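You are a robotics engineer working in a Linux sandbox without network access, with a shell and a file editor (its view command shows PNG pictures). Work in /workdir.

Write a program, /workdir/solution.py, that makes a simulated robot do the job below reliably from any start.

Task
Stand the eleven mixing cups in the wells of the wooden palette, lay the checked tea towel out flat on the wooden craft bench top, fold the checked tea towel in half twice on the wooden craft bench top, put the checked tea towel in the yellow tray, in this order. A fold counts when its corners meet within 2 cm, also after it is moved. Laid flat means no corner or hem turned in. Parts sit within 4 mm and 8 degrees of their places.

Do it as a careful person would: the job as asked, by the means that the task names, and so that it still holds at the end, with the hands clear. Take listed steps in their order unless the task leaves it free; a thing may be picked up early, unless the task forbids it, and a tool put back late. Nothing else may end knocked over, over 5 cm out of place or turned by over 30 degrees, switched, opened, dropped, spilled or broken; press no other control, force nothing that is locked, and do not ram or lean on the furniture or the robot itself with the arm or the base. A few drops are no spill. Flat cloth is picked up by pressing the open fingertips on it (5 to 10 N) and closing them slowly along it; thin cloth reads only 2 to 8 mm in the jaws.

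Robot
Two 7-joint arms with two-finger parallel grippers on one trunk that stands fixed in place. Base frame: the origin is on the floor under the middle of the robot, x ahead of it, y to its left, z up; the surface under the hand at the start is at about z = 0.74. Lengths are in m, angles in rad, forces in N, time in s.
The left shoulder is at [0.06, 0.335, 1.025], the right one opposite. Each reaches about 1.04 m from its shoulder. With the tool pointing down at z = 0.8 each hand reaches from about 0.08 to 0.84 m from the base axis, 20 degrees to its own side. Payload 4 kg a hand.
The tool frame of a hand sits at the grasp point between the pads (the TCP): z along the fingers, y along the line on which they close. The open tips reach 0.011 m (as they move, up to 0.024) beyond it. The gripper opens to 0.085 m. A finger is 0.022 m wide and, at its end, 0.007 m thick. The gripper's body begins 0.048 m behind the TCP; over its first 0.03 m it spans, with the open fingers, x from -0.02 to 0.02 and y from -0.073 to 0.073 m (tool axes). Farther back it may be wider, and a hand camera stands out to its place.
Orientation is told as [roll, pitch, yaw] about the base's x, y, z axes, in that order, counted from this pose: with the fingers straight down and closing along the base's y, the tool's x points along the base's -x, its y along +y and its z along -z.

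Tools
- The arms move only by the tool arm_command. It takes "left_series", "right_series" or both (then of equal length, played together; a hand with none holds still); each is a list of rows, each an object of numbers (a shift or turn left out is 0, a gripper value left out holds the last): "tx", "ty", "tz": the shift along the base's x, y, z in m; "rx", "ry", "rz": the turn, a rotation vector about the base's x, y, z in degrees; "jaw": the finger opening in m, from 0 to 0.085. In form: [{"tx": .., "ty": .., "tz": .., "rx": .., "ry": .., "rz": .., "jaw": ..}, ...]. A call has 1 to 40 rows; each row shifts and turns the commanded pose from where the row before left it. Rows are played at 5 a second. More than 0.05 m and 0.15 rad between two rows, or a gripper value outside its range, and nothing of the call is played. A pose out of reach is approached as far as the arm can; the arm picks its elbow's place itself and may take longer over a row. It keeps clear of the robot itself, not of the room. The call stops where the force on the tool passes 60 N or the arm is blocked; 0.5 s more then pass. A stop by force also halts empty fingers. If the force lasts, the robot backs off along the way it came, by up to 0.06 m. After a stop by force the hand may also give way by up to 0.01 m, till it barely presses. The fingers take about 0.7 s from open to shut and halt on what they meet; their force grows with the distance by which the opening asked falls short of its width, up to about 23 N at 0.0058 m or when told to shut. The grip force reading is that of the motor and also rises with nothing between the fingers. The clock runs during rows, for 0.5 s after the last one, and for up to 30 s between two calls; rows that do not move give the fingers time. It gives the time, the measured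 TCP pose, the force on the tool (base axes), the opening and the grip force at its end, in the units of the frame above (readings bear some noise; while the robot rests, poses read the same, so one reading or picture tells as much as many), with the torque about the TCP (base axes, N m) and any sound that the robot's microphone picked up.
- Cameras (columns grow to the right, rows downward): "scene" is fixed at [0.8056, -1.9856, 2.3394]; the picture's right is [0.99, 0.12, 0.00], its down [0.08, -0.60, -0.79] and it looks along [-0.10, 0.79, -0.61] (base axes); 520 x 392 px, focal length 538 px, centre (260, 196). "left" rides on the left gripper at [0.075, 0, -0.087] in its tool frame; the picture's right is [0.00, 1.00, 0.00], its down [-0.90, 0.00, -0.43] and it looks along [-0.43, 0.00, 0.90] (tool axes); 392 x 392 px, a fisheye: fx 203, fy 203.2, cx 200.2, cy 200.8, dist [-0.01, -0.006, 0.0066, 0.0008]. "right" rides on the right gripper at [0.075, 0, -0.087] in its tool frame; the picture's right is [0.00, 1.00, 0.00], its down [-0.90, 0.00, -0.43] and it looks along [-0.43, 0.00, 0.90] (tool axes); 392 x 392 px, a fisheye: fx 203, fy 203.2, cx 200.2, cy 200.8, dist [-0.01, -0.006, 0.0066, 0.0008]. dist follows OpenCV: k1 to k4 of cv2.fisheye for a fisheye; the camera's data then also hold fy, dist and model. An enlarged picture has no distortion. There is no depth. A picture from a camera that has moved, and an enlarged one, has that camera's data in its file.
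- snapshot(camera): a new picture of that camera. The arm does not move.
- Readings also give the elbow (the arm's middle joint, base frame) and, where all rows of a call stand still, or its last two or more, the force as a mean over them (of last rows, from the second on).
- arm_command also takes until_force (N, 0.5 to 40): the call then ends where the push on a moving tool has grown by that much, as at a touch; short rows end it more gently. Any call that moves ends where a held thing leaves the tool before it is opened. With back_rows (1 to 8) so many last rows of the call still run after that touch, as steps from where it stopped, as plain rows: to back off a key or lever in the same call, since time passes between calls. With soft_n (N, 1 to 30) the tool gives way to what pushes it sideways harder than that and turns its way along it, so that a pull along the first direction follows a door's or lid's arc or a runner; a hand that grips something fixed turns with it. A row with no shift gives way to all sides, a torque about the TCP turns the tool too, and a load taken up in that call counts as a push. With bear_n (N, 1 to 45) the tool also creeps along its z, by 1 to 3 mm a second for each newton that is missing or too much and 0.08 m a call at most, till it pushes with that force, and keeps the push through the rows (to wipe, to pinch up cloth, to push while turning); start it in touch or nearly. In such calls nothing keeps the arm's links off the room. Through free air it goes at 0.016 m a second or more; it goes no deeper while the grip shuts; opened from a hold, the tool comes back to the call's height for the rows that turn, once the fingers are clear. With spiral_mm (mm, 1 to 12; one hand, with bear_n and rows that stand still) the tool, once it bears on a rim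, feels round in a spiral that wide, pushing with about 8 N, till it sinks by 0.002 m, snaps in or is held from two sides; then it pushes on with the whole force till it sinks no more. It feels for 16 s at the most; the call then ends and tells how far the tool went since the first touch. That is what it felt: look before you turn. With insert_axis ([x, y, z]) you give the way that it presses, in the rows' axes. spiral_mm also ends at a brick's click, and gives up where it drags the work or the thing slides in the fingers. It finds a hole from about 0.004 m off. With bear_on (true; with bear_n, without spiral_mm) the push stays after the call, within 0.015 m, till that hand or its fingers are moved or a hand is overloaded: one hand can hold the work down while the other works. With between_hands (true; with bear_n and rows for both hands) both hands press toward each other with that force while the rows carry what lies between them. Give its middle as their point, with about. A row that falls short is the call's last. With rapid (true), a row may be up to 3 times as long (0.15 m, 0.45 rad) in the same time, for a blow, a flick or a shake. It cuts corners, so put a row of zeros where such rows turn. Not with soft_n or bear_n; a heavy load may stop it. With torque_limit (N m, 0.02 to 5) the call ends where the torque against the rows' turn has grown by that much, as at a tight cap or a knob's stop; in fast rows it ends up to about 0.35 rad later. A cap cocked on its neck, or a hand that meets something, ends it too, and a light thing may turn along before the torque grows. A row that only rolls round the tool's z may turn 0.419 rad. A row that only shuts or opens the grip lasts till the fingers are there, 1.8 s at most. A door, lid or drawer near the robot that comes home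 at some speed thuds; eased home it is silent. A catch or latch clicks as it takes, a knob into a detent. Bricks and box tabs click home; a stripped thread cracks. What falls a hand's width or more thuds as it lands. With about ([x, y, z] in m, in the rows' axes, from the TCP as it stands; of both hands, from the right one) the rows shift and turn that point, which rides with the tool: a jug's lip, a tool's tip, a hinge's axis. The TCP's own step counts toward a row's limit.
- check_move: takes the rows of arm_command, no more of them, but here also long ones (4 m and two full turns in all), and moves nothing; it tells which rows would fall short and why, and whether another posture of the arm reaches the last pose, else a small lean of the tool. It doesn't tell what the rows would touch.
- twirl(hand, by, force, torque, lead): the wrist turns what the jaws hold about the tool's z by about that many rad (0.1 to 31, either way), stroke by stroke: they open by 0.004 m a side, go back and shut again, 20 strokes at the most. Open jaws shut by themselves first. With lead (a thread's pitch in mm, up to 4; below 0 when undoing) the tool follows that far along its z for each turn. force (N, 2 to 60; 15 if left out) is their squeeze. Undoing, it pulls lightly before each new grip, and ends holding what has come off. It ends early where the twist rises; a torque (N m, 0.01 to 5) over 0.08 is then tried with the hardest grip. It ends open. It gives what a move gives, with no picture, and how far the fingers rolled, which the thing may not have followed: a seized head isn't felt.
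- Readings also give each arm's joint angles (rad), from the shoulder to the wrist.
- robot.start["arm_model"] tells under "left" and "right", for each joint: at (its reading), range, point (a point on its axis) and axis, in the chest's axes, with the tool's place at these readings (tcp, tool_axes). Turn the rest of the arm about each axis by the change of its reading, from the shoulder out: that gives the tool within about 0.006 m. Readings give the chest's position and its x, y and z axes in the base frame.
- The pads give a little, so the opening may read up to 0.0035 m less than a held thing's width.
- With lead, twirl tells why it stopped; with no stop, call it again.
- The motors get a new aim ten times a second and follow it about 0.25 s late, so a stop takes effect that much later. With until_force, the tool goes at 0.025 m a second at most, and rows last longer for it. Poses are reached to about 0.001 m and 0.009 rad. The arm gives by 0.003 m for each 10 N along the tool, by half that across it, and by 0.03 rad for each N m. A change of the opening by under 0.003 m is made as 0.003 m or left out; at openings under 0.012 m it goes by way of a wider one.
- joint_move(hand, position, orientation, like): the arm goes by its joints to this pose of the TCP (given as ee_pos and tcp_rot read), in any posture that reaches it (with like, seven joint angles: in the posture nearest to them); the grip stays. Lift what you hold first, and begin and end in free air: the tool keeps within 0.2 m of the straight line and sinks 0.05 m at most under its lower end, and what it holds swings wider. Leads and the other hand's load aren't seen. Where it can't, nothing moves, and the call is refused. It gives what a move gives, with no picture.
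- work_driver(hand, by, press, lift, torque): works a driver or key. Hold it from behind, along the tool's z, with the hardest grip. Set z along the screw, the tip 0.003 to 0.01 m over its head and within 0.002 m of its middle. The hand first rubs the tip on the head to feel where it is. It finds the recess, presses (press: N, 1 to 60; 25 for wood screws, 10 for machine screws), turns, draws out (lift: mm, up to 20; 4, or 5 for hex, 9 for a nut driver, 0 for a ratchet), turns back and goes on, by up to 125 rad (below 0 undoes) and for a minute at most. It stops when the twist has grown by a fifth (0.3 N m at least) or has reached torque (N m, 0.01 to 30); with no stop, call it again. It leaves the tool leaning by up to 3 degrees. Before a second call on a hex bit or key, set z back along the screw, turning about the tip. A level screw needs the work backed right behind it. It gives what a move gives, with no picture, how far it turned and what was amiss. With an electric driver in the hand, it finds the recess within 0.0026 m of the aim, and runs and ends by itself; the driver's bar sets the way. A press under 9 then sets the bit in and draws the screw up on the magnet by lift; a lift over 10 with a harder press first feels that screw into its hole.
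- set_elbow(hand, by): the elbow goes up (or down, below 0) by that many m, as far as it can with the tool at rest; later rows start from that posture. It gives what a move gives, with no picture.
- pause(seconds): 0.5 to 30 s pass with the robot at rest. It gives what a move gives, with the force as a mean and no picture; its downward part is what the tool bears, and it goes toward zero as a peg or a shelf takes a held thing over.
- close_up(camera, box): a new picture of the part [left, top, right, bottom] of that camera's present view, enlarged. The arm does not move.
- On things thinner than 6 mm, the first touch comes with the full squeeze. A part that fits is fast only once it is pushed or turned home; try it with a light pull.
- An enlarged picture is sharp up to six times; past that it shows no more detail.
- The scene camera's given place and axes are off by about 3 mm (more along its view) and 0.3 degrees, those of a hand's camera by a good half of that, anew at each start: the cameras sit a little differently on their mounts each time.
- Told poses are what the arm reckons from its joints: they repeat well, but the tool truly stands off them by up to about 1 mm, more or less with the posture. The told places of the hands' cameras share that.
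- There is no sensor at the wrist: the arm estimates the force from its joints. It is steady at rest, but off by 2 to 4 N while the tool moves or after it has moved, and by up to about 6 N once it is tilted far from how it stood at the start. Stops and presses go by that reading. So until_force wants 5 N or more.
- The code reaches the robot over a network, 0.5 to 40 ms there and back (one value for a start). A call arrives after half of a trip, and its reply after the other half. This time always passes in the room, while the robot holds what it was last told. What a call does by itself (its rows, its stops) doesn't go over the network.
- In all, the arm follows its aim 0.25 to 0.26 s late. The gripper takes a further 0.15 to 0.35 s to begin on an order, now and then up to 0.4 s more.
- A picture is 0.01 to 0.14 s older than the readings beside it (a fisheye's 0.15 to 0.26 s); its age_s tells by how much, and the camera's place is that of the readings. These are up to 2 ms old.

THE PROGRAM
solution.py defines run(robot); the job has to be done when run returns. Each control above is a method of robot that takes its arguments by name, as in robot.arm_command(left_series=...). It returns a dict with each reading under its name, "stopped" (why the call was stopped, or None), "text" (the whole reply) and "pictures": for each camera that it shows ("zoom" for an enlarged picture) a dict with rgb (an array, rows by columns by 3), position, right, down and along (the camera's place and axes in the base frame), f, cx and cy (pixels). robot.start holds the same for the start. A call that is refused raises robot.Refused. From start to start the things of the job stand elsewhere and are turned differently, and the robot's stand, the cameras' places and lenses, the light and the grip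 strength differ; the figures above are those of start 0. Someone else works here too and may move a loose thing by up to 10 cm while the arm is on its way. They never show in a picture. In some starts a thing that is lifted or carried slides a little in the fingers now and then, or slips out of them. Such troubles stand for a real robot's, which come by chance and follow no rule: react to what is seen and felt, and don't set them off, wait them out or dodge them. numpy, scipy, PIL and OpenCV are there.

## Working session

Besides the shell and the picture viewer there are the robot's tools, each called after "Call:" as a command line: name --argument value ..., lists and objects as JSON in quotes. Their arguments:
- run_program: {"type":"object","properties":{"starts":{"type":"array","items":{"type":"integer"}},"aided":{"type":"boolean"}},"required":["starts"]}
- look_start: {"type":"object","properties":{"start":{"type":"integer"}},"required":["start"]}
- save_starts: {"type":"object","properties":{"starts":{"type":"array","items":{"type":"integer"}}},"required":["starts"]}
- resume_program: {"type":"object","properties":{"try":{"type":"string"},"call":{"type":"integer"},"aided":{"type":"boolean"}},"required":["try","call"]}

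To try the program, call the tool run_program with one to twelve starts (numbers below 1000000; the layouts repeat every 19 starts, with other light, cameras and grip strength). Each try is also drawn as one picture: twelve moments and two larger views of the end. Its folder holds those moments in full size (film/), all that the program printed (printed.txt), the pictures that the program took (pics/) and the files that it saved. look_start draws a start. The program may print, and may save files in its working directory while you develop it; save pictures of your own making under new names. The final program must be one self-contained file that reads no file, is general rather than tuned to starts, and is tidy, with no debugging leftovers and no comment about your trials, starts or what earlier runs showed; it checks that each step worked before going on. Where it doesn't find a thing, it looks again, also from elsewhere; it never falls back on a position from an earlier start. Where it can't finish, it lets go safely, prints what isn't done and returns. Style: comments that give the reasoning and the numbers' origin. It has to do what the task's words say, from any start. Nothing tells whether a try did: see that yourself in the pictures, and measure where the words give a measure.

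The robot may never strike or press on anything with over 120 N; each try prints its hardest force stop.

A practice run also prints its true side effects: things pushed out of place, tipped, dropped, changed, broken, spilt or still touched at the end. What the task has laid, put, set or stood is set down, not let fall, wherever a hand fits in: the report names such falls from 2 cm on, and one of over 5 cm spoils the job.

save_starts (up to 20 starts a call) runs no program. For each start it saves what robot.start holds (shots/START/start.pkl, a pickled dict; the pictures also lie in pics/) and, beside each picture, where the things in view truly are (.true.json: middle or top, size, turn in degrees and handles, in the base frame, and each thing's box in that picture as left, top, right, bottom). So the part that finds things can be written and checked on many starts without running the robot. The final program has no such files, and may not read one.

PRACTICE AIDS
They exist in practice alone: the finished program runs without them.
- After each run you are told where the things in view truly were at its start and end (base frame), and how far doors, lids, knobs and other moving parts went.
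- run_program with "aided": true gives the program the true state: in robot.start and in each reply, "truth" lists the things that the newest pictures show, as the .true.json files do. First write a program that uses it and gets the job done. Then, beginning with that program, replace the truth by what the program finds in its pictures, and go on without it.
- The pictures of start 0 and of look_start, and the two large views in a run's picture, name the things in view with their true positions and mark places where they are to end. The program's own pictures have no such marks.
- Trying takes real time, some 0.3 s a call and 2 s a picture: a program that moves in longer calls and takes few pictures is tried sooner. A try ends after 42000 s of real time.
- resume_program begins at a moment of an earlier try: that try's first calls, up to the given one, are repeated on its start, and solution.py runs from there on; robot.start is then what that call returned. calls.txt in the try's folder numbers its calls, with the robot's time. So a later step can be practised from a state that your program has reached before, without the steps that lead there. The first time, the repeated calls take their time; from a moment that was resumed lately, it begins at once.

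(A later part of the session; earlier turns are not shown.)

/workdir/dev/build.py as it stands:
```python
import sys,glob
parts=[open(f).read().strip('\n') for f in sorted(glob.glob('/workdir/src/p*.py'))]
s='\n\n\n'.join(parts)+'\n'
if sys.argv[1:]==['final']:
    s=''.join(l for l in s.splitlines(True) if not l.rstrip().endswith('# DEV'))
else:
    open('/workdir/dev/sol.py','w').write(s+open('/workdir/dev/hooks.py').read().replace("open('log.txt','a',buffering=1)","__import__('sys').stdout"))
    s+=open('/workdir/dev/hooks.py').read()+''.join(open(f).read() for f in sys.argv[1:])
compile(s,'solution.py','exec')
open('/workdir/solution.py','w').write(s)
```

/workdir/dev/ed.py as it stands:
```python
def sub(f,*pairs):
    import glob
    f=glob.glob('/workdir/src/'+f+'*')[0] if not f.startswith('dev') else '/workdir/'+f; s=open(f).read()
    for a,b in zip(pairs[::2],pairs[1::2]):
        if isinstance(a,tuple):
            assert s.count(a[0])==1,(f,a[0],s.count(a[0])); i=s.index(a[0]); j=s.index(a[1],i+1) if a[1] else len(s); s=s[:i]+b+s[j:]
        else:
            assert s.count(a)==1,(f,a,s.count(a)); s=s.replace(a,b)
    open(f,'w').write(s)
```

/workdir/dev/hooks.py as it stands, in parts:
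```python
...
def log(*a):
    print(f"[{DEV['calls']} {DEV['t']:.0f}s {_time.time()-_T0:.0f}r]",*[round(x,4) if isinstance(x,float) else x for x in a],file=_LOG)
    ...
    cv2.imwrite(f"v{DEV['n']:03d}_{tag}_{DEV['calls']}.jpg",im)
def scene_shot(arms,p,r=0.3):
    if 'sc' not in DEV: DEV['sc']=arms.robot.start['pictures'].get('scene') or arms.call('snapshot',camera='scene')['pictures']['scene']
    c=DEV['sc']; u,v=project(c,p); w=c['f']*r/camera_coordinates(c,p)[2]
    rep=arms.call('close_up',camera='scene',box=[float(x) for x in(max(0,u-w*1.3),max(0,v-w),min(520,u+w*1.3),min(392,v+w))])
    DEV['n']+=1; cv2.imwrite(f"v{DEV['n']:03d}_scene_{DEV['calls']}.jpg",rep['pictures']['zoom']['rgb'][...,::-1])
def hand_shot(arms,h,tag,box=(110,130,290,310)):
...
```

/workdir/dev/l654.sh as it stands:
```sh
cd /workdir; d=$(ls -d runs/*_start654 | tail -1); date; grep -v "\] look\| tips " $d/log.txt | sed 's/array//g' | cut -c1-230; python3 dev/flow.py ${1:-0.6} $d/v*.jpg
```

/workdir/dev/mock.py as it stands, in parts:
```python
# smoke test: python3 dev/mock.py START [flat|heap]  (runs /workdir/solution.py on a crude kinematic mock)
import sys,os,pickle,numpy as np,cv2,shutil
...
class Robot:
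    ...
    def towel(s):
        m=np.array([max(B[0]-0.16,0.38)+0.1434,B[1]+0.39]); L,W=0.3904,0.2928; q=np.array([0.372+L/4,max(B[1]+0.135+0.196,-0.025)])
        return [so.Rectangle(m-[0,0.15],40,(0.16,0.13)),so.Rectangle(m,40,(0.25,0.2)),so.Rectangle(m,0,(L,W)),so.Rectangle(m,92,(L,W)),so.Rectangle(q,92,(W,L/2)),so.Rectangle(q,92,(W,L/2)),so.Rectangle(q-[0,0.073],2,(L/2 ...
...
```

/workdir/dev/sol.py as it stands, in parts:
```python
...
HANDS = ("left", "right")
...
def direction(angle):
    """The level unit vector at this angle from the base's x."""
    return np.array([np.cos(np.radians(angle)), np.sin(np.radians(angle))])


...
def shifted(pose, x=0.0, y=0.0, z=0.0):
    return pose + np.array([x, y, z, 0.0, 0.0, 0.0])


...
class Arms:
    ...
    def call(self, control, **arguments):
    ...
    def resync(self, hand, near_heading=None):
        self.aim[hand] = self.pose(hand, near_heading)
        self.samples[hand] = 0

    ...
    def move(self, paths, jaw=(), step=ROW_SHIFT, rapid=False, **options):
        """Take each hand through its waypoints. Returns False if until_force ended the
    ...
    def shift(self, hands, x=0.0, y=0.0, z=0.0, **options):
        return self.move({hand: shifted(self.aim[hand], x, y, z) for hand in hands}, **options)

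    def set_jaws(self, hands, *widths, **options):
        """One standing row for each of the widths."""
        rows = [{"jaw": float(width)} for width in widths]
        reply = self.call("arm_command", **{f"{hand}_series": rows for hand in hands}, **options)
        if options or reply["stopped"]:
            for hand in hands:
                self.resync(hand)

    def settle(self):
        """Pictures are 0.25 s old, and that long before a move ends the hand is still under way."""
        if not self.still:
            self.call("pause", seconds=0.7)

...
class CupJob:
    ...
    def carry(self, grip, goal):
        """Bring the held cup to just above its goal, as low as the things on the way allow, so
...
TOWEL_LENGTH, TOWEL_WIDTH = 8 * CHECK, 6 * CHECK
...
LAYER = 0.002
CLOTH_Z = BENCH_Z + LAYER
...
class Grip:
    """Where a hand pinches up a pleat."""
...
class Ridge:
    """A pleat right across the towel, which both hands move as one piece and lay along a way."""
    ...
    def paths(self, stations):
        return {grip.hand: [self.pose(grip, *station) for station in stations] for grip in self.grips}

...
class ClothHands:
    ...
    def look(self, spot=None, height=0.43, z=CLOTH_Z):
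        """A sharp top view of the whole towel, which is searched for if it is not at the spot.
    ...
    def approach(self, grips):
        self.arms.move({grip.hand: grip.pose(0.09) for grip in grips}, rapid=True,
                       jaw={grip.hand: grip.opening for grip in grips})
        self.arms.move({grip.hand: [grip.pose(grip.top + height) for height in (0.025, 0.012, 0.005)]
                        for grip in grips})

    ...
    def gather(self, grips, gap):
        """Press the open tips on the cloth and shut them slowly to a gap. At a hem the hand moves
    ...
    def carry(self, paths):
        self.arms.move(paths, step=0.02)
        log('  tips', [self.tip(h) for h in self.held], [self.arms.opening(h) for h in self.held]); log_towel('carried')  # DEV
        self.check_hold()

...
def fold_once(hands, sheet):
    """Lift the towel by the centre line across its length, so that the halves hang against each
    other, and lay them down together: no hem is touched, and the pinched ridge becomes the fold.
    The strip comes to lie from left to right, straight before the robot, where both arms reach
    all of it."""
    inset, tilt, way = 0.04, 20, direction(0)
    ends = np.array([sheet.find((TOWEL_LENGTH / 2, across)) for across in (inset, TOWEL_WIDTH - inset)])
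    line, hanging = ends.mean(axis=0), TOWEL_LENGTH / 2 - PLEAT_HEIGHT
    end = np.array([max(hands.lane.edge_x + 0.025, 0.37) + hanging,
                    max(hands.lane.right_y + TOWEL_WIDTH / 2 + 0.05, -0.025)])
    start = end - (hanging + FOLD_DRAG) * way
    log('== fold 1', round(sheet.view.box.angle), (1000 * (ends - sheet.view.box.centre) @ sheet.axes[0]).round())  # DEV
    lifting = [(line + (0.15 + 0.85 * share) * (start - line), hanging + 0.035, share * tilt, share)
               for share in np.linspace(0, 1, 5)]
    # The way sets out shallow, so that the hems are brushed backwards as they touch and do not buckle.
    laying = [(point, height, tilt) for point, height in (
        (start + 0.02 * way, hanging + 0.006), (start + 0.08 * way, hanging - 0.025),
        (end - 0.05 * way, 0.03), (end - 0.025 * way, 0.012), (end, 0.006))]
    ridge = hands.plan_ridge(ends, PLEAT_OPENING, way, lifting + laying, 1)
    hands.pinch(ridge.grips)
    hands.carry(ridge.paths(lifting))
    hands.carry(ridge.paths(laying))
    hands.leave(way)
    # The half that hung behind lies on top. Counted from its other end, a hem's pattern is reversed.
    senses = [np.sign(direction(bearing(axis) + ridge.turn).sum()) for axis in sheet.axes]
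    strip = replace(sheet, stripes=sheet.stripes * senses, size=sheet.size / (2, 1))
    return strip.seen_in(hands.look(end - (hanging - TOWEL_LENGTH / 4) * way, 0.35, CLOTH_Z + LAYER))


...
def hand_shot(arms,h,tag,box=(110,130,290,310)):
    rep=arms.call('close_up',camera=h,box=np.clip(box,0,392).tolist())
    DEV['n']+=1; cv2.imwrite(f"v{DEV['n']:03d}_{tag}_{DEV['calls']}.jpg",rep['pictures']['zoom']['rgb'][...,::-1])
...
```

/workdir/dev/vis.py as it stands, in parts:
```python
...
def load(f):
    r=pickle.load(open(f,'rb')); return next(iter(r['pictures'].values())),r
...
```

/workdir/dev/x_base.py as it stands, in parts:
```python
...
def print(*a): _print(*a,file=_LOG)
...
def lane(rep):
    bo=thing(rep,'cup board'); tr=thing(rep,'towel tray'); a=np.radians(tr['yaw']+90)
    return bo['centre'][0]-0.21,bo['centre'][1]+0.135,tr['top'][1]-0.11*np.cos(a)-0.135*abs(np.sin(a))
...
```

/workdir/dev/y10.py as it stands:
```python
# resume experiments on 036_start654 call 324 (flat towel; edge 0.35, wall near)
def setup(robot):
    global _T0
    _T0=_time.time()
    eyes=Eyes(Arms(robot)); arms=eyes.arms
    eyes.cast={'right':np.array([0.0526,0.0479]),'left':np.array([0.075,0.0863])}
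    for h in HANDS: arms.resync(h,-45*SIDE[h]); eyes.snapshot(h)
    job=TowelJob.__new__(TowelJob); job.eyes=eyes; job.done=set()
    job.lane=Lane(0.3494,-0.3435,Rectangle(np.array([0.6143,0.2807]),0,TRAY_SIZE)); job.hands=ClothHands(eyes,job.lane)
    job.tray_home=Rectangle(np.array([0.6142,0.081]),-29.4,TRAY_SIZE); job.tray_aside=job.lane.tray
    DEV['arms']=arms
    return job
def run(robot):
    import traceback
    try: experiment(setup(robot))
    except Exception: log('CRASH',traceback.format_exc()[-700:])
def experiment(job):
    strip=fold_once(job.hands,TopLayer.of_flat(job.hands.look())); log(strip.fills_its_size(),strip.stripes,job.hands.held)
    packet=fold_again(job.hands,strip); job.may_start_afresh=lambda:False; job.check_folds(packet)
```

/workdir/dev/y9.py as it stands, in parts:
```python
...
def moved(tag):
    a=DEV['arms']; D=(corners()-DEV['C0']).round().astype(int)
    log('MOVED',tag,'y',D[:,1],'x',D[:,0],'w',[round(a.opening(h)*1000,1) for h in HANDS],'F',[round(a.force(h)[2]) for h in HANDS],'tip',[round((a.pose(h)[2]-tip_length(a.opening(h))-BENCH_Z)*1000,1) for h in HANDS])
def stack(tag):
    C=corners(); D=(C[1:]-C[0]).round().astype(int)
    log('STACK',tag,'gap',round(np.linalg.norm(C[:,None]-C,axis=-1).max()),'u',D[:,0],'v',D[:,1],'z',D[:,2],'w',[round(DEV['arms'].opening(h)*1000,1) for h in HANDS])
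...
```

```bash
cd /workdir && python3 - <<'EOF'
import sys; sys.path.insert(0,'dev')
from ed import sub
sub('p8',"max(hands.lane.edge_x + 0.025, 0.37) + hanging","max(hands.lane.edge_x + 0.037, 0.37) + hanging")
sub('dev/mock.py',"0.372+L/4","0.384+L/4")
EOF
python3 dev/build.py dev/y10.py && KIN=1 N=22 python3 dev/mock.py 654 exp 2>&1 | cut -c1-200 | grep -v TRUE | grep -v "^1. clear" | tail -26
```

```text
[25 46s 20r] RESULT [195. 195.] share 0.495 body [-1. -1.] box [ 0. -0.]
[25 46s 20r] True [1. 1.] {}
[25 46s 20r] == fold 2 [ 0.3848 -0.0403] [ 0.5364 -0.0232] [ 0.481  -0.0256]
[26 46s 20r]   ridge [('right', array([ 0.3968, -0.0398]), 92, 0, array([-29.9809,  -1.0707])), ('left', array([ 0.5364, -0.0232]), 2, -10, array([-9.9936, -0.3569]))]
[29 55s 20r] pinched [('left', array([ 0.5364, -0.0232]), 0.003, array([0, 0, 0]), 0.7680107491432243), ('right', array([ 0.3968, -0.0398]), 0.003, array([0, 0, 0]), 0.76
[32 56s 23r]   lifted [0.003, 0.003]
[33 61s 23r]   tips [array([ 0.5366, -0.2406,  0.9114]), array([ 0.4215, -0.2522,  0.9192])] [0.003, 0.003]
[36 61s 25r] CRASH py", line 204, in call
    reply = getattr(self.robot, control)(**arguments)
  File "/workdir/dev/mock.py", line 80, in snapshot
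    return dict(stopped=None,truth=s.truth(),pictures={camera:s.render(camera,np.dstack([u/r*np.sin(r),v/r*np.sin(r),np.cos(r)]),f=203,fy=203,cx=200,cy=200,dist=[0,0,0,0]
                                                              ~~~~~~~~^^^^^^^^^^^^^^^^^^^^^^^^^^^^^^^^^^^^^^^^^^^^^^^^^^^^^^^^^^^^^^^^^^^^^^^^^^^^^^^^^^^^^^^^^^^^^^^^^^^^
  File "/workdir/dev/mock.py", line 66, in render
    A=s.R[h]@np.array([[0,1,0],[-0.903,0,-0.43],[-0.43,0,0.903]]).T; e=s.p[h]+s.R[h]@[0.075,0,-0.087]; D=xy@A.T
      ~~~^^^
KeyError: 'scene'

3 clear 0.342 | l [0.42  0.34  1.006] span,q5,q6,q6,q7,ely [0.51 0.02 1.24 1.39 1.58 0.34] | r [ 0.57  -0.161  1.059] span,q5,q6,q6,q7,ely [ 0.65  0.17  1.41  1.61  1.14 -0.3 ]
27 clear 0.039 | l [ 0.536 -0.023  0.83 ] span,q5,q6,q6,q7,ely [0.66 0.19 1.17 1.37 1.38 0.34] | r [ 0.397 -0.04   0.828] span,q5,q6,q6,q7,ely [ 0.55  0.27  0.78  1.24  0.92 -0.23]
28 clear 0.051 | l [ 0.536 -0.023  0.745] span,q5,q6,q6,q7,ely [0.65 0.2  1.2  1.3  0.53 0.13] | r [ 0.397 -0.04   0.743] span,q5,q6,q6,q7,ely [ 0.45  0.35  0.55  0.69  0.61 -0.19]
29 clear 0.040 | l [ 0.536 -0.023  0.744] span,q5,q6,q6,q7,ely [0.64 0.2  1.2  1.2  0.52 0.12] | r [ 0.422 -0.039  0.742] span,q5,q6,q6,q7,ely [ 0.46  0.35  0.55  0.59  0.61 -0.19]
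32 clear 0.040 | l [ 0.536 -0.023  0.764] span,q5,q6,q6,q7,ely [0.65 0.2  1.22 1.23 0.52 0.12] | r [ 0.422 -0.039  0.762] span,q5,q6,q6,q7,ely [ 0.46  0.34  0.62  0.64  0.63 -0.2 ]
33 clear 0.024 | l [ 0.537 -0.241  0.911] span,q5,q6,q6,q7,ely [0.7  0.36 1.08 1.63 0.63 0.13] | r [ 0.422 -0.252  0.919] span,q5,q6,q6,q7,ely [ 0.5   1.03  0.69  1.04  0.81 -0.21]
mock time 61.20000000000001
```

```bash
cd /workdir && python3 - <<'EOF'
import sys; sys.path.insert(0,'dev')
from ed import sub
sub('dev/hooks.py',"def scene_shot(arms,p,r=0.3):\n","def scene_shot(arms,p,r=0.3):\n    try: scene_shot_(arms,p,r)\n    except Exception as e: log('no scene shot',repr(e)[:60])\ndef scene_shot_(arms,p,r=0.3):\n")
EOF
cat dev/e9.py; python3 dev/build.py dev/y10.py && KIN=1 N=22 python3 dev/mock.py 654 exp 2>&1 | cut -c1-200 | grep -v TRUE | grep -v "^1. clear" | tail -8
```

```text
def experiment(job):
    strip=fold_once(job.hands,TopLayer.of_flat(job.hands.look())); log(strip.fills_its_size(),strip.stripes,job.hands.held)
    packet=fold_again(job.hands,strip); job.may_start_afresh=lambda:False; job.check_folds(packet)
    if FOLD in job.done: job.put_away(packet)
32 clear 0.040 | l [ 0.536 -0.023  0.764] span,q5,q6,q6,q7,ely [0.65 0.19 1.22 1.23 0.52 0.12] | r [ 0.422 -0.039  0.762] span,q5,q6,q6,q7,ely [ 0.47  0.34  0.62  0.64  0.63 -0.2 ]
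33 clear 0.024 | l [ 0.537 -0.241  0.911] span,q5,q6,q6,q7,ely [0.7  0.36 1.08 1.63 0.63 0.13] | r [ 0.422 -0.253  0.919] span,q5,q6,q6,q7,ely [ 0.5   1.03  0.69  1.04  0.81 -0.21]
37 clear 0.062 | l [0.537 0.006 0.75 ] span,q5,q6,q6,q7,ely [0.66 0.46 0.55 1.03 0.58 0.26] | r [ 0.422 -0.006  0.757] span,q5,q6,q6,q7,ely [ 0.49  1.09  0.84  1.03  0.28 -0.05]
41 clear 0.062 | l [0.537 0.006 0.75 ] span,q5,q6,q6,q7,ely [0.51 0.46 0.55 0.55 0.02 0.26] | r [ 0.422 -0.006  0.757] span,q5,q6,q6,q7,ely [ 0.49  1.01  1.03  1.03  0.24 -0.05]
42 clear 0.062 | l [0.537 0.066 0.84 ] span,q5,q6,q6,q7,ely [0.51 0.46 0.56 0.75 0.07 0.3 ] | r [0.422 0.054 0.847] span,q5,q6,q6,q7,ely [ 0.55  0.99  1.06  1.28  0.22 -0.05]
43 clear 0.050 | l [0.42  0.34  1.006] span,q5,q6,q6,q7,ely [0.5  0.37 0.78 1.24 1.53 0.36] | r [ 0.479 -0.148  0.929] span,q5,q6,q6,q7,ely [ 0.54  0.86  1.03  1.23  0.9  -0.09]
46 clear 0.224 | l [0.42  0.34  1.006] span,q5,q6,q6,q7,ely [0.48 0.07 1.24 1.24 1.53 0.36] | r [ 0.48  -0.059  0.929] span,q5,q6,q6,q7,ely [ 0.56  0.32  1.2   1.2   0.74 -0.28]
mock time 74.20000000000002
```

Call:
resume_program --try "036_start654" --call 324 --aided true

```text
start 654: the program ran to its end; ended at 488 s after 52 calls; force stops 0; side effects: towel tray was pushed out of place; picture: runs/054_start654/film.png
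truly, at the start (base frame, m): mixing cup middle [0.413, -0.396, 0.764], turned -87.0 degrees; mixing cup middle [0.418, -0.447, 0.764], turned -90.0 degrees; mixing cup middle [0.418, -0.513, 0.764], turned -90.0 degrees; mixing cup middle [0.418, -0.579, 0.764], turned -90.0 degrees; mixing cup middle [0.474, -0.414, 0.764], turned -90.0 degrees; mixing cup middle [0.474, -0.48, 0.764], turned -90.0 degrees; mixing cup middle [0.474, -0.546, 0.764], turned -90.0 degrees; mixing cup middle [0.539, -0.359, 0.764], turned 171.0 degrees; mixing cup middle [0.534, -0.467, 0.764], turned -54.0 degrees; mixing cup middle [0.469, -0.598, 0.764], turned -20.0 degrees; mixing cup middle [0.53, -0.579, 0.764], turned -90.0 degrees; checked tea towel middle [0.652, -0.197, 0.759], its own corners [[0.615, -0.238, 0.741], [0.587, -0.115, 0.741], [0.631, -0.101, 0.741], [0.739, -0.264, 0.741]], 32% lying open; wooden craft bench top top [0.745, -0.155, 0.74], turned -90.0 degrees; towel tray top [0.614, 0.079, 0.744], turned -119.0 degrees; yellow tray middle [0.614, 0.079, 0.752], turned -119.0 degrees; cup board middle [0.56, -0.48, 0.748], turned -90.0 degrees
truly, at the end (base frame, m): mixing cup middle [0.603, -0.401, 0.769], turned -87.0 degrees; mixing cup middle [0.602, -0.454, 0.769], turned -90.0 degrees; mixing cup middle [0.602, -0.506, 0.769], turned -90.0 degrees; mixing cup middle [0.651, -0.532, 0.769], turned -90.0 degrees; mixing cup middle [0.651, -0.48, 0.769], turned -44.0 degrees; mixing cup middle [0.651, -0.428, 0.769], turned -20.0 degrees; checked tea towel middle [0.49, -0.058, 0.747], its own corners [[0.394, -0.116, 0.741], [0.447, -0.178, 0.741], [0.377, -0.096, 0.741], [0.377, -0.082, 0.748]], 30% lying open; wooden craft bench top top [0.745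, -0.155, 0.74], turned -90.0 degrees; towel tray top [0.614, 0.278, 0.744], turned -90.0 degrees; yellow tray middle [0.614, 0.278, 0.752], turned -90.0 degrees; cup board middle [0.56, -0.48, 0.748], turned -90.0 degrees; wooden palette middle [0.65, -0.48, 0.758], turned -90.0 degrees
```

```bash
cd /workdir && sh dev/l654.sh 0.9
```

```text
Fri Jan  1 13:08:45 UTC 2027
[9 413s 14r]   TRUE  [[0.399, -0.301, 0.741], [0.398, 0.086, 0.741], [0.689, 0.096, 0.749], [0.692, -0.298, 0.743]] 0.97 0.749
[9 413s 14r] == fold 1 -89 [-3. -3.]
[10 413s 20r]   !! check_move  left hand would fall short: row 5 (row 5: the arm would meet the other arm; short by 0.03 m and 0.0 rad; another posture of the arm reaches the last pose)
[11 413s 22r]   ridge [('left', ([ 0.4402, -0.1068]), 1, 10), ('right', ([ 0.6529, -0.1043]), 1, -10)]
[14 430s 189r] pinched [('left', ([ 0.4402, -0.1068]), 0.002, ([1.2, 2. , 8.8]), 0.7662), ('right', ([ 0.6529, -0.1043]), 0.0036, ([-0.9,  1.4,  9.4]), 0.7659)]
[15 431s 220r]   lifted [0.002, 0.0024]
[16 438s 378r]   TRUE carried [[0.277, 0.116, 0.774], [0.276, 0.105, 0.774], [0.281, -0.166, 0.77], [0.255, -0.155, 0.776]] 0.09 0.97
[17 443s 455r]   TRUE carried [[0.385, 0.126, 0.742], [0.385, 0.12, 0.741], [0.383, -0.176, 0.741], [0.384, -0.159, 0.746]] 0.49 0.762
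[26 455s 504r]   TRUE  [[0.385, 0.126, 0.742], [0.385, 0.12, 0.741], [0.383, -0.176, 0.741], [0.384, -0.159, 0.746]] 0.51 0.754
[26 455s 504r] RESULT [ 6. 18.] share 0.508 body [1. 2.] box [4. 5.]
[26 455s 504r] True [ 1. -1.] {}
[26 455s 504r] == fold 2 [ 0.3824 -0.0378] [ 0.5505 -0.0248] [ 0.4808 -0.0261]
[27 455s 507r]   ridge [('right', ([ 0.3944, -0.0379]), 90, 0, ([-29.9995,   0.1657])), ('left', ([ 0.5505, -0.0248]), 0, -10, ([-9.9998,  0.0552]))]
[30 466s 597r] pinched [('left', ([ 0.5505, -0.0248]), 0.0028, ([-0.6, -0.5,  8.4]), 0.7665), ('right', ([ 0.3944, -0.0379]), 0.0036, ([-2.2,  3.2,  8.4]), 0.7657)]
[32 466s 601r]   TRUE shut [[0.402, 0.121, 0.741], [0.398, 0.115, 0.742], [0.382, -0.148, 0.741], [0.386, -0.137, 0.748]] 0.44 0.765
[33 467s 614r]   lifted [0.0028, 0.0036]
[33 467s 614r]   TRUE lifted [[0.399, 0.119, 0.741], [0.396, 0.112, 0.742], [0.386, -0.15, 0.741], [0.388, -0.139, 0.746]] 0.44 0.779
[34 472s 658r]   TRUE carried [[0.396, -0.238, 0.782], [0.441, -0.295, 0.751], [0.379, -0.297, 0.852], [0.377, -0.312, 0.874]] 0.14 0.944
[37 473s 681r]   TRUE hang [[0.394, -0.226, 0.78], [0.433, -0.283, 0.748], [0.381, -0.303, 0.852], [0.379, -0.316, 0.875]] 0.14 0.944
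[40 478s 774r]   TRUE carried [[0.394, -0.116, 0.741], [0.447, -0.178, 0.741], [0.377, -0.094, 0.741], [0.378, -0.081, 0.752]] 0.29 0.789
[43 479s 801r]   TRUE laid [[0.394, -0.116, 0.741], [0.447, -0.178, 0.741], [0.378, -0.094, 0.741], [0.378, -0.081, 0.752]] 0.29 0.789
[52 488s 886r]   TRUE  [[0.394, -0.116, 0.741], [0.447, -0.178, 0.741], [0.377, -0.096, 0.741], [0.377, -0.082, 0.748]] 0.3 0.79
[52 488s 887r]   layers [[2.0, 2.0], [26.0, -5.0], [26.0, 41.0]]
[52 488s 887r] RESULT est 46.4
[52 488s 887r] RESULT [ 16.  39. 119.] share 0.288 body [17.  4.] box [51. 22.]
(710, 1791, 3)
```

View /workdir/view/m.jpg

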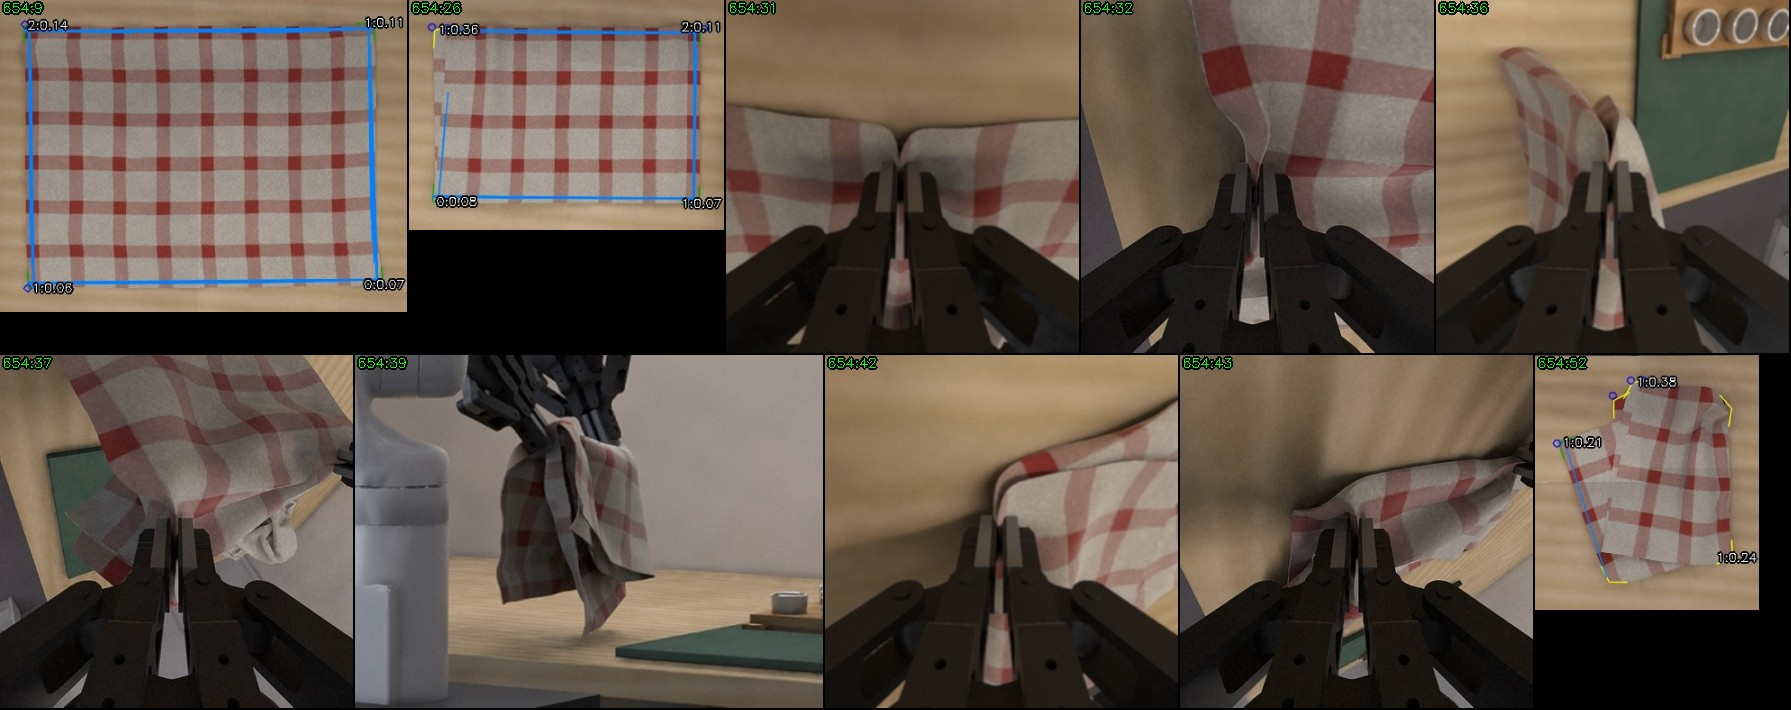

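```bash
cd /workdir && ls runs/054_start654/pics | tail -32 | tr '\n' ' ' && python3 - <<'EOF'
import json,cv2,numpy as np,glob
A=np.array([[0,1,0],[-0.903,0,-0.43],[-0.43,0,0.903]]); C=np.array([0.075,0,-0.087])
fs=sorted(glob.glob('runs/054_start654/pics/*_zoom.json'))
out=[]
for f in fs[-12:-4]:
    j=json.load(open(f)); im=cv2.imread(f[:-4]+'png')
    if 'f' not in j: print(j.keys()); break
    z,y=np.mgrid[-0.055:0.03:0.0002,-0.045:0.045:0.0002]
    P=(np.dstack([np.full_like(z,0.011),y,z])-C)@A.T
    u=j['cx']+j['f']*P[...,0]/P[...,2]; v=j['cy']+j['f']*P[...,1]/P[...,2]
    o=cv2.remap(im,np.float32(u),np.float32(v),cv2.INTER_LINEAR); o=np.uint8(255*(o/255)**0.55)
    for k in range(0,80,10): r=int((0.024-k/1000+0.055)/0.0002); cv2.line(o,(0,r),(30,r),(0,255,0)); cv2.putText(o,str(k),(32,r+4),0,0.4,(0,255,0))
    for k in range(-40,50,10): c=int((k/1000+0.045)/0.0002); cv2.line(o,(c,410),(c,425),(0,255,0))
    out.append(o)
cv2.imwrite('view/m.jpg',np.hstack([out[i] for i in (1,3,4)]))
EOF
```

```text
392_zoom.json 392_zoom.png 393_zoom.json 393_zoom.png 394_zoom.json 394_zoom.png 400_zoom.json 400_zoom.png 401_zoom.json 401_zoom.png 405_zoom.json 405_zoom.png 406_zoom.json 406_zoom.png 407_scene.json 407_scene.png 408_zoom.json 408_zoom.png 411_zoom.json 411_zoom.png 412_zoom.json 412_zoom.png 417_right.json 417_right.png 418_zoom.json 418_zoom.png 419_zoom.json 419_zoom.png 420_zoom.json 420_zoom.png 421_zoom.json 421_zoom.png 
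```

View /workdir/view/m.jpg

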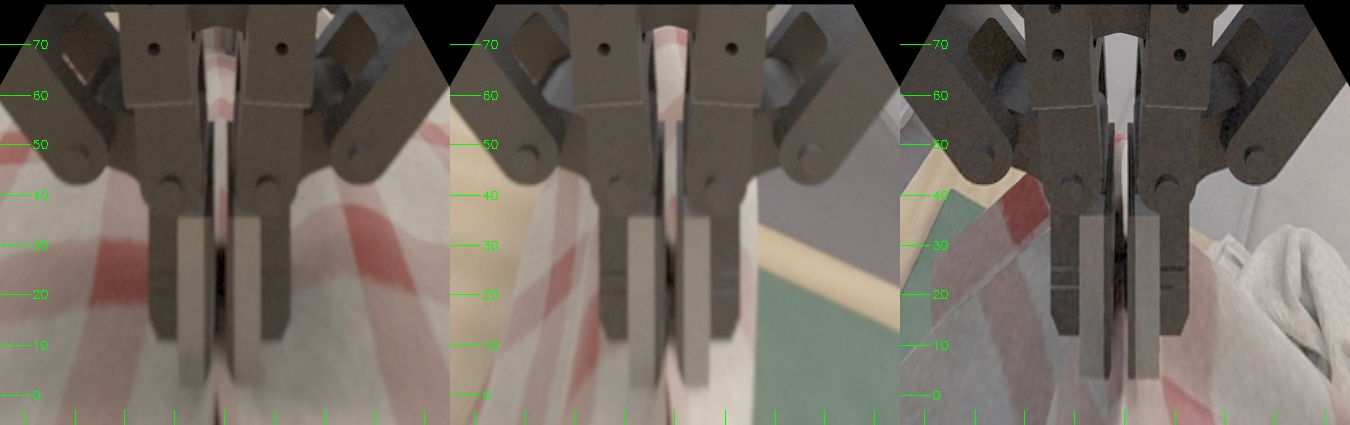

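```bash
cd /workdir && cat dev/y9.py; cat dev/l658.sh; cat dev/e5.py | head -40; for r in 037 038 039 040; do echo == $r; grep -h "TRUE\|pinched\|RESULT \[" runs/${r}_start658/log.txt | sed 's/array//g' | cut -c1-190 | head -14; done
```

```text
# resume experiments on 036_start658 call 400 (strip; c1 on top at the near right)
def setup(robot):
    global _T0
    _T0=_time.time()
    eyes=Eyes(Arms(robot)); arms=eyes.arms
    eyes.cast={'right':np.array([0.0251,0.0492]),'left':np.array([0.1237,0.1046])}
    for h in HANDS: arms.resync(h,-45*SIDE[h]); eyes.snapshot(h)
    job=TowelJob.__new__(TowelJob); job.eyes=eyes; job.done=set()
    job.lane=Lane(0.298,-0.244,Rectangle(np.array([0.5277,0.3811]),0,TRAY_SIZE)); job.hands=ClothHands(eyes,job.lane)
    job.tray_home=Rectangle(np.array([0.5298,0.2889]),28.6,TRAY_SIZE); job.tray_aside=job.lane.tray
    DEV['C0']=corners(); DEV['arms']=arms
    return job
def corners(): return np.array(true_thing('tea towel')['own_corners'])[[1,0,3,2]]*1000
def moved(tag):
    a=DEV['arms']; D=(corners()-DEV['C0']).round().astype(int)
    log('MOVED',tag,'y',D[:,1],'x',D[:,0],'w',[round(a.opening(h)*1000,1) for h in HANDS],'F',[round(a.force(h)[2]) for h in HANDS],'tip',[round((a.pose(h)[2]-tip_length(a.opening(h))-BENCH_Z)*1000,1) for h in HANDS])
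def stack(tag):
    C=corners(); D=(C[1:]-C[0]).round().astype(int)
    log('STACK',tag,'gap',round(np.linalg.norm(C[:,None]-C,axis=-1).max()),'u',D[:,0],'v',D[:,1],'z',D[:,2],'w',[round(DEV['arms'].opening(h)*1000,1) for h in HANDS])
def zoom_at(eyes,h,p,r,tag):
    pic=eyes.snapshot(h); u,v=project(pic,p); w=max(203*r/np.linalg.norm(p-pic['position']),20)
    if w<u<392-w and w<v<392-w: hand_shot(eyes.arms,h,tag,[float(x) for x in (u-w,v-w,u+w,v+w)])
def run(robot):
    import traceback
    try: experiment(setup(robot))
    except Exception: log('CRASH',traceback.format_exc())
cd /workdir; d=$(ls -d runs/*_start658 | tail -1); date; grep -v "TRUE\|\] look\| tips " $d/log.txt | cut -c1-170; python3 dev/flow.py ${1:-0.6} $d/v*.jpg
def experiment(job):
    hands=job.hands; arms=hands.arms
    grips=[Grip('left',np.array([0.5153,-0.0398]),direction(1),np.zeros(2),0.072,heading=1,lean=0),Grip('right',np.array([0.3832,-0.041]),direction(181),np.zeros(2),0.072,heading=181,lean=-10)]
    hands.approach(grips); moved('down')
    arms.set_jaws(HANDS,*[0.072]*6,bear_n=9); moved('pressed')
    W=np.linspace(0.072,0,15)[1:]
    for i in range(0,14,2):
        arms.call('arm_command',**{h+'_series':[dict(tz=-0.0001,jaw=float(w)) for w in W[i:i+2]] for h in HANDS},bear_n=9); moved(i)
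        for h in HANDS: hand_shot(arms,h,'p',(80,110,320,290))
== 037
== 038
[13 550s 373r]   TRUE carried [[0.355, -0.25, 0.781], [0.354, -0.26, 0.786], [0.355, -0.245, 0.781], [0.38, -0.244, 0.746]] 0.08 0.923
[15 552s 399r]   TRUE carried [[0.355, -0.208, 0.741], [0.355, -0.213, 0.744], [0.353, -0.18, 0.741], [0.38, -0.234, 0.743]] 0.15 0.862
[17 554s 426r]   TRUE carried [[0.357, -0.174, 0.741], [0.357, -0.175, 0.749], [0.352, -0.156, 0.742], [0.381, -0.202, 0.743]] 0.25 0.796
[19 555s 447r]   TRUE carried [[0.357, -0.128, 0.741], [0.356, -0.128, 0.749], [0.351, -0.111, 0.742], [0.381, -0.156, 0.743]] 0.26 0.784
[21 557s 476r]   TRUE carried [[0.359, -0.082, 0.741], [0.359, -0.081, 0.75], [0.352, -0.07, 0.743], [0.383, -0.111, 0.743]] 0.27 0.769
[32 567s 527r]   TRUE  [[0.359, -0.082, 0.741], [0.359, -0.081, 0.75], [0.352, -0.07, 0.743], [0.383, -0.111, 0.743]] 0.29 0.758
== 039
== 040
[11 543s 310r]   TRUE carried [[0.361, -0.248, 0.773], [0.357, -0.256, 0.781], [0.353, -0.242, 0.779], [0.378, -0.244, 0.744]] 0.08 0.923
[14 546s 357r]   TRUE carried [[0.357, -0.129, 0.741], [0.354, -0.126, 0.749], [0.351, -0.114, 0.743], [0.378, -0.154, 0.744]] 0.26 0.784
[23 555s 396r]   TRUE  [[0.357, -0.129, 0.741], [0.354, -0.127, 0.749], [0.351, -0.114, 0.743], [0.378, -0.154, 0.744]] 0.29 0.76
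```

```bash
cd /workdir && cat > dev/e10.py <<'EOF'
def experiment(job):
    hands=job.hands; arms=hands.arms; way=direction(90); tilt=25
    grips=[Grip('left',np.array([0.5153,-0.0398]),direction(1),np.zeros(2),0.085,heading=1,lean=0),Grip('right',np.array([0.3832,-0.041]),direction(181),np.zeros(2),0.085,heading=181,lean=-10,sway=(-10,0))]
    hands.gather(grips,0.033); moved('stroke 1'); hand_shot(arms,'right','s1',(80,100,320,340))
    arms.shift(HANDS,z=0.04,step=0.02)
    hands.approach(grips); moved('down again'); arms.settle(); hand_shot(arms,'right','d2',(80,100,320,340))
    arms.set_jaws(HANDS,*[0.085]*6,bear_n=9); moved('pressed')
    for W in (np.linspace(0.08,0.025,12),(0.02,0.015,0.015),(0.01,0.005,0,0,0)):
        arms.call('arm_command',**{h+'_series':[dict(tz=-0.0001,jaw=float(w)) for w in W] for h in HANDS},bear_n=9); moved(W[-1])
        hand_shot(arms,'right','p',(80,100,320,340))
    for h in HANDS: arms.resync(h)
    hands.held={g.hand:g for g in grips}; hand_shot(arms,'left','p',(80,100,320,340))
    arms.shift(HANDS,z=0.02,step=0.011); moved('lifted')
    ridge=Ridge(grips,direction(0.5),way); hanging=TOWEL_WIDTH/2-0.06; line=ridge.middle
    start=line+[0,-0.13]; end=start+(hanging+0.08)*way
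    hands.carry(ridge.paths([(line+0.15*(start-line),hanging+0.03,0,1),(start,hanging+0.03,tilt,1)])); arms.settle(); stack('hang'); hand_shot(arms,'right','h',(80,100,320,340))
    hands.carry(ridge.paths([(p,z,tilt) for p,z in ((start+0.02*way,hanging+0.006),(start+0.08*way,hanging-0.025),(end-0.05*way,0.03),(end-0.03*way,0.016),(end,0.016))])); stack('laid')
    arms.set_jaws(HANDS,0.03); hands.held={}
    arms.move({h:[shifted(arms.aim[h],*a*way,u) for a,u in((0.06,0.04),(0.09,0.1))] for h in HANDS},step=0.015); stack('left')
    hands.look(end-0.02*way,0.3,CLOTH_Z+3*LAYER); stack('end')
EOF
python3 dev/build.py dev/y9.py dev/e10.py && KIN=1 N=22 python3 dev/mock.py 658 exp 2>&1 | cut -c1-200 | grep -v TRUE | tail -24
```

```text
[21 40s 10r]   tips [array([ 0.5153, -0.1704,  0.8564]), array([ 0.3832, -0.1704,  0.8598])] [0.003, 0.003]
[22 40s 10r] STACK hang gap 489 u [  14 -279 -293] v [-390 -400  -10] z [0 0 0] w [3.0, 3.0]
[24 44s 12r]   tips [array([ 0.5153, -0.004 ,  0.756 ]), array([ 0.3832, -0.004 ,  0.7594])] [0.003, 0.003]
[24 44s 12r] STACK laid gap 489 u [  14 -279 -293] v [-390 -400  -10] z [0 0 0] w [3.0, 3.0]
[26 47s 12r] STACK left gap 489 u [  14 -279 -293] v [-390 -400  -10] z [0 0 0] w [30.0, 30.0]
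[33 51s 20r] look [([0.38, 0.115], 0, 0.05), ([0.39, -0.172], 1, 0.05), ([0.572, 0.122], 1, 0.05), ([0.582, -0.165], 2, 0.06)] hems [6.0, 4.0, 4.0, 6.0, 6.0, 4.0, 6.0, 4.
[33 51s 20r] STACK end gap 352 u [  10 -185 -195] v [-293 -300   -7] z [0 0 0] w [85.0, 85.0]
3 clear 0.050 | l [ 0.515 -0.04   0.817] span,q5,q6,q6,q7,ely [0.6  0.08 1.04 1.37 0.75 0.33] | r [ 0.385 -0.041  0.819] span,q5,q6,q6,q7,ely [ 0.5   0.68  0.67  1.36  1.73 -0.24]
4 clear 0.053 | l [ 0.515 -0.04   0.732] span,q5,q6,q6,q7,ely [0.6  0.09 0.88 0.99 0.76 0.14] | r [ 0.385 -0.041  0.734] span,q5,q6,q6,q7,ely [ 0.41  0.89  0.44  0.59  1.65 -0.18]
5 clear 0.053 | l [ 0.515 -0.04   0.731] span,q5,q6,q6,q7,ely [0.59 0.09 0.88 0.88 0.76 0.13] | r [ 0.385 -0.041  0.733] span,q5,q6,q6,q7,ely [ 0.4   0.89  0.44  0.44  1.52 -0.18]
7 clear 0.053 | l [ 0.515 -0.04   0.771] span,q5,q6,q6,q7,ely [0.6  0.09 0.9  0.96 0.76 0.14] | r [ 0.385 -0.041  0.773] span,q5,q6,q6,q7,ely [ 0.4   0.86  0.48  0.55  1.62 -0.19]
8 clear 0.053 | l [ 0.515 -0.04   0.817] span,q5,q6,q6,q7,ely [0.6  0.08 1.06 1.06 0.75 0.15] | r [ 0.385 -0.041  0.819] span,q5,q6,q6,q7,ely [ 0.42  0.69  0.68  0.68  1.73 -0.24]
9 clear 0.053 | l [ 0.515 -0.04   0.732] span,q5,q6,q6,q7,ely [0.6  0.09 0.88 0.99 0.76 0.14] | r [ 0.385 -0.041  0.734] span,q5,q6,q6,q7,ely [ 0.41  0.9   0.45  0.59  1.65 -0.18]
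12 clear 0.053 | l [ 0.515 -0.04   0.732] span,q5,q6,q6,q7,ely [0.59 0.09 0.88 0.88 0.76 0.13] | r [ 0.385 -0.041  0.734] span,q5,q6,q6,q7,ely [ 0.4   0.9   0.45  0.45  1.51 -0.18]
13 clear 0.053 | l [ 0.515 -0.04   0.731] span,q5,q6,q6,q7,ely [0.59 0.09 0.88 0.88 0.76 0.13] | r [ 0.385 -0.041  0.733] span,q5,q6,q6,q7,ely [ 0.4   0.9   0.44  0.45  1.51 -0.18]
15 clear 0.053 | l [ 0.515 -0.04   0.731] span,q5,q6,q6,q7,ely [0.59 0.09 0.88 0.88 0.76 0.13] | r [ 0.385 -0.041  0.733] span,q5,q6,q6,q7,ely [ 0.4   0.9   0.44  0.44  1.51 -0.18]
17 clear 0.053 | l [ 0.515 -0.04   0.73 ] span,q5,q6,q6,q7,ely [0.59 0.09 0.88 0.88 0.76 0.13] | r [ 0.385 -0.041  0.732] span,q5,q6,q6,q7,ely [ 0.4   0.9   0.44  0.44  1.5  -0.18]
20 clear 0.053 | l [ 0.515 -0.04   0.75 ] span,q5,q6,q6,q7,ely [0.59 0.09 0.9  0.92 0.76 0.13] | r [ 0.385 -0.041  0.752] span,q5,q6,q6,q7,ely [ 0.4   0.88  0.47  0.5   1.56 -0.19]
21 clear 0.055 | l [ 0.515 -0.171  0.856] span,q5,q6,q6,q7,ely [0.62 0.14 0.78 1.18 0.77 0.18] | r [ 0.383 -0.171  0.859] span,q5,q6,q6,q7,ely [ 0.39  0.86  0.51  1.    1.59 -0.2 ]
24 clear 0.067 | l [ 0.515 -0.004  0.756] span,q5,q6,q6,q7,ely [0.59 0.15 0.47 0.75 0.59 0.3 ] | r [ 0.383 -0.004  0.759] span,q5,q6,q6,q7,ely [ 0.51  0.89  0.99  1.12  1.55 -0.07]
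25 clear 0.067 | l [ 0.515 -0.004  0.756] span,q5,q6,q6,q7,ely [0.5  0.14 0.47 0.47 0.28 0.3 ] | r [ 0.383 -0.004  0.759] span,q5,q6,q6,q7,ely [ 0.51  0.86  1.12  1.12  1.46 -0.07]
26 clear 0.067 | l [0.515 0.086 0.856] span,q5,q6,q6,q7,ely [0.49 0.16 0.48 0.71 0.26 0.37] | r [0.383 0.086 0.859] span,q5,q6,q6,q7,ely [ 0.6   0.84  1.16  1.47  1.67 -0.06]
27 clear 0.056 | l [0.42  0.34  1.006] span,q5,q6,q6,q7,ely [0.48 0.2  0.74 1.26 1.38 0.41] | r [ 0.449 -0.099  0.929] span,q5,q6,q6,q7,ely [ 0.59  0.72  1.08  1.42  1.59 -0.07]
mock time 51.100000000000016
```

Call:
resume_program --try "036_start658" --call 400 --aided true

```text
start 658: the program ran to its end; ended at 530 s after 7 calls; force stops 0; side effects: towel tray was pushed out of place; picture: runs/055_start658/film.png
truly, at the start (base frame, m): mixing cup middle [0.349, -0.29, 0.764], turned -65.0 degrees; mixing cup middle [0.35, -0.347, 0.764], turned -13.0 degrees; mixing cup middle [0.32, -0.41, 0.758], turned -118.0 degrees; mixing cup middle [0.363, -0.491, 0.764], turned -48.0 degrees; mixing cup middle [0.424, -0.314, 0.764], turned -90.0 degrees; mixing cup middle [0.424, -0.38, 0.764], turned -90.0 degrees; mixing cup middle [0.424, -0.446, 0.764], turned -90.0 degrees; mixing cup middle [0.523, -0.212, 0.756], turned 7.0 degrees; mixing cup middle [0.48, -0.347, 0.764], turned -90.0 degrees; mixing cup middle [0.48, -0.413, 0.764], turned -90.0 degrees; mixing cup middle [0.48, -0.479, 0.764], turned -90.0 degrees; checked tea towel middle [0.582, -0.093, 0.757], its own corners [[0.558, -0.131, 0.741], [0.527, 0.016, 0.747], [0.579, 0.001, 0.753], [0.689, -0.182, 0.741]], 28% lying open; wooden craft bench top top [0.695, -0.055, 0.74], turned -90.0 degrees; towel tray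 top [0.529, 0.285, 0.744], turned -61.0 degrees; cup board middle [0.51, -0.38, 0.748], turned -90.0 degrees; wooden palette middle [0.6, -0.38, 0.758], turned -90.0 degrees
truly, at the end (base frame, m): mixing cup middle [0.553, -0.458, 0.769], turned -68.0 degrees; mixing cup middle [0.6, -0.328, 0.769], turned 16.0 degrees; mixing cup middle [0.553, -0.354, 0.769], turned 149.0 degrees; mixing cup middle [0.601, -0.381, 0.769], turned -48.0 degrees; mixing cup middle [0.648, -0.354, 0.769], turned -90.0 degrees; mixing cup middle [0.601, -0.432, 0.769], turned -90.0 degrees; mixing cup middle [0.648, -0.303, 0.769], turned -90.0 degrees; mixing cup middle [0.552, -0.407, 0.769], turned -108.0 degrees; mixing cup middle [0.648, -0.458, 0.769], turned -90.0 degrees; mixing cup middle [0.552, -0.303, 0.769], turned -98.0 degrees; mixing cup middle [0.649, -0.406, 0.769], turned -90.0 degrees; checked tea towel middle [0.451, -0.04, 0.743], its own corners [[0.357, -0.172, 0.741], [0.356, -0.173, 0.746], [0.357, 0.091, 0.742], [0.359, 0.093, 0.741]], 45% lying open; wooden craft bench top top [0.695, -0.055, 0.74], turned -90.0 degrees; towel tray top [0.527, 0.378, 0.744], turned -90.0 degrees; cup board middle [0.51, -0.38, 0.748], turned -90.0 degrees; wooden palette middle [0.6, -0.38, 0.758], turned -90.0 degrees
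```

```bash
cd /workdir && sh dev/l658.sh 0.9
```

```text
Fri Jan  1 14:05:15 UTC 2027
[5 527s 69r]   !! arm_command stopped in row 9 (left hand): the held thing left the tool; the commanded pose is now the measured one
[5 527s 69r] pinched [('left', array([ 0.5153, -0.0398]), 0.0696, array([ 2. , -0.4, -0.4]), 0.7588), ('right', array([ 0.3832, -0.041 ]), 0.066, array([-0.6,  0.6,  7.5]
[7 530s 101r]   !! arm_command stopped in row 3 (right hand): the held thing left the tool; the commanded pose is now the measured one
[7 530s 101r] CRASH Traceback (most recent call last):
  File "solution.py", line 2335, in run
    try: experiment(setup(robot))
         ~~~~~~~~~~^^^^^^^^^^^^^^
  File "solution.py", line 2340, in experiment
    hands.gather(grips,0.033); moved('stroke 1'); hand_shot(arms,'right','s1',(80,100,320,340))
    ~~~~~~~~~~~~^^^^^^^^^^^^^
  File "solution.py", line 1621, in gather
    self.let_go(grip.hand for grip in grips)
    ~~~~~~~~~~~^^^^^^^^^^^^^^^^^^^^^^^^^^^^^
  File "solution.py", line 1647, in let_go
    self.arms.shift(hands, z=0.08, step=0.025)
    ~~~~~~~~~~~~~~~^^^^^^^^^^^^^^^^^^^^^^^^^^^
  File "solution.py", line 297, in shift
    return self.move({hand: shifted(self.aim[hand], x, y, z) for hand in hands}, **options)
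           ~~~~~~~~~^^^^^^^^^^^^^^^^^^^^^^^^^^^^^^^^^^^^^^^^^^^^^^^^^^^^^^^^^^^^^^^^^^^^^^^
  File "solution.py", line 279, in move
    raise (Slipped if "left the tool" in why else Trouble)(why)
<run_path>.Slipped: stopped in row 3 (right hand): the held thing left the tool; the commanded pose is now the measured one
[ WARN:0@0.017] global loadsave.cpp:275 findDecoder imread_('runs/055_start658/v*.jpg'): can't open/read file: check file path/integrity
Traceback (most recent call last):
  File "/workdir/dev/flow.py", line 24, in <module>
    flow(items)
    ~~~~^^^^^^^
  File "/workdir/dev/flow.py", line 9, in flow
    rows=[r for r in rows if r]; M=np.zeros((sum(max(i.shape[0] for i in r)+2 for r in rows),max(sum(i.shape[1]+2 for i in r) for r in rows),3),np.uint8); y=0
                                                                                             ~~~^^^^^^^^^^^^^^^^^^^^^^^^^^^^^^^^^^^^^^^^^^^^
ValueError: max() iterable argument is empty
```

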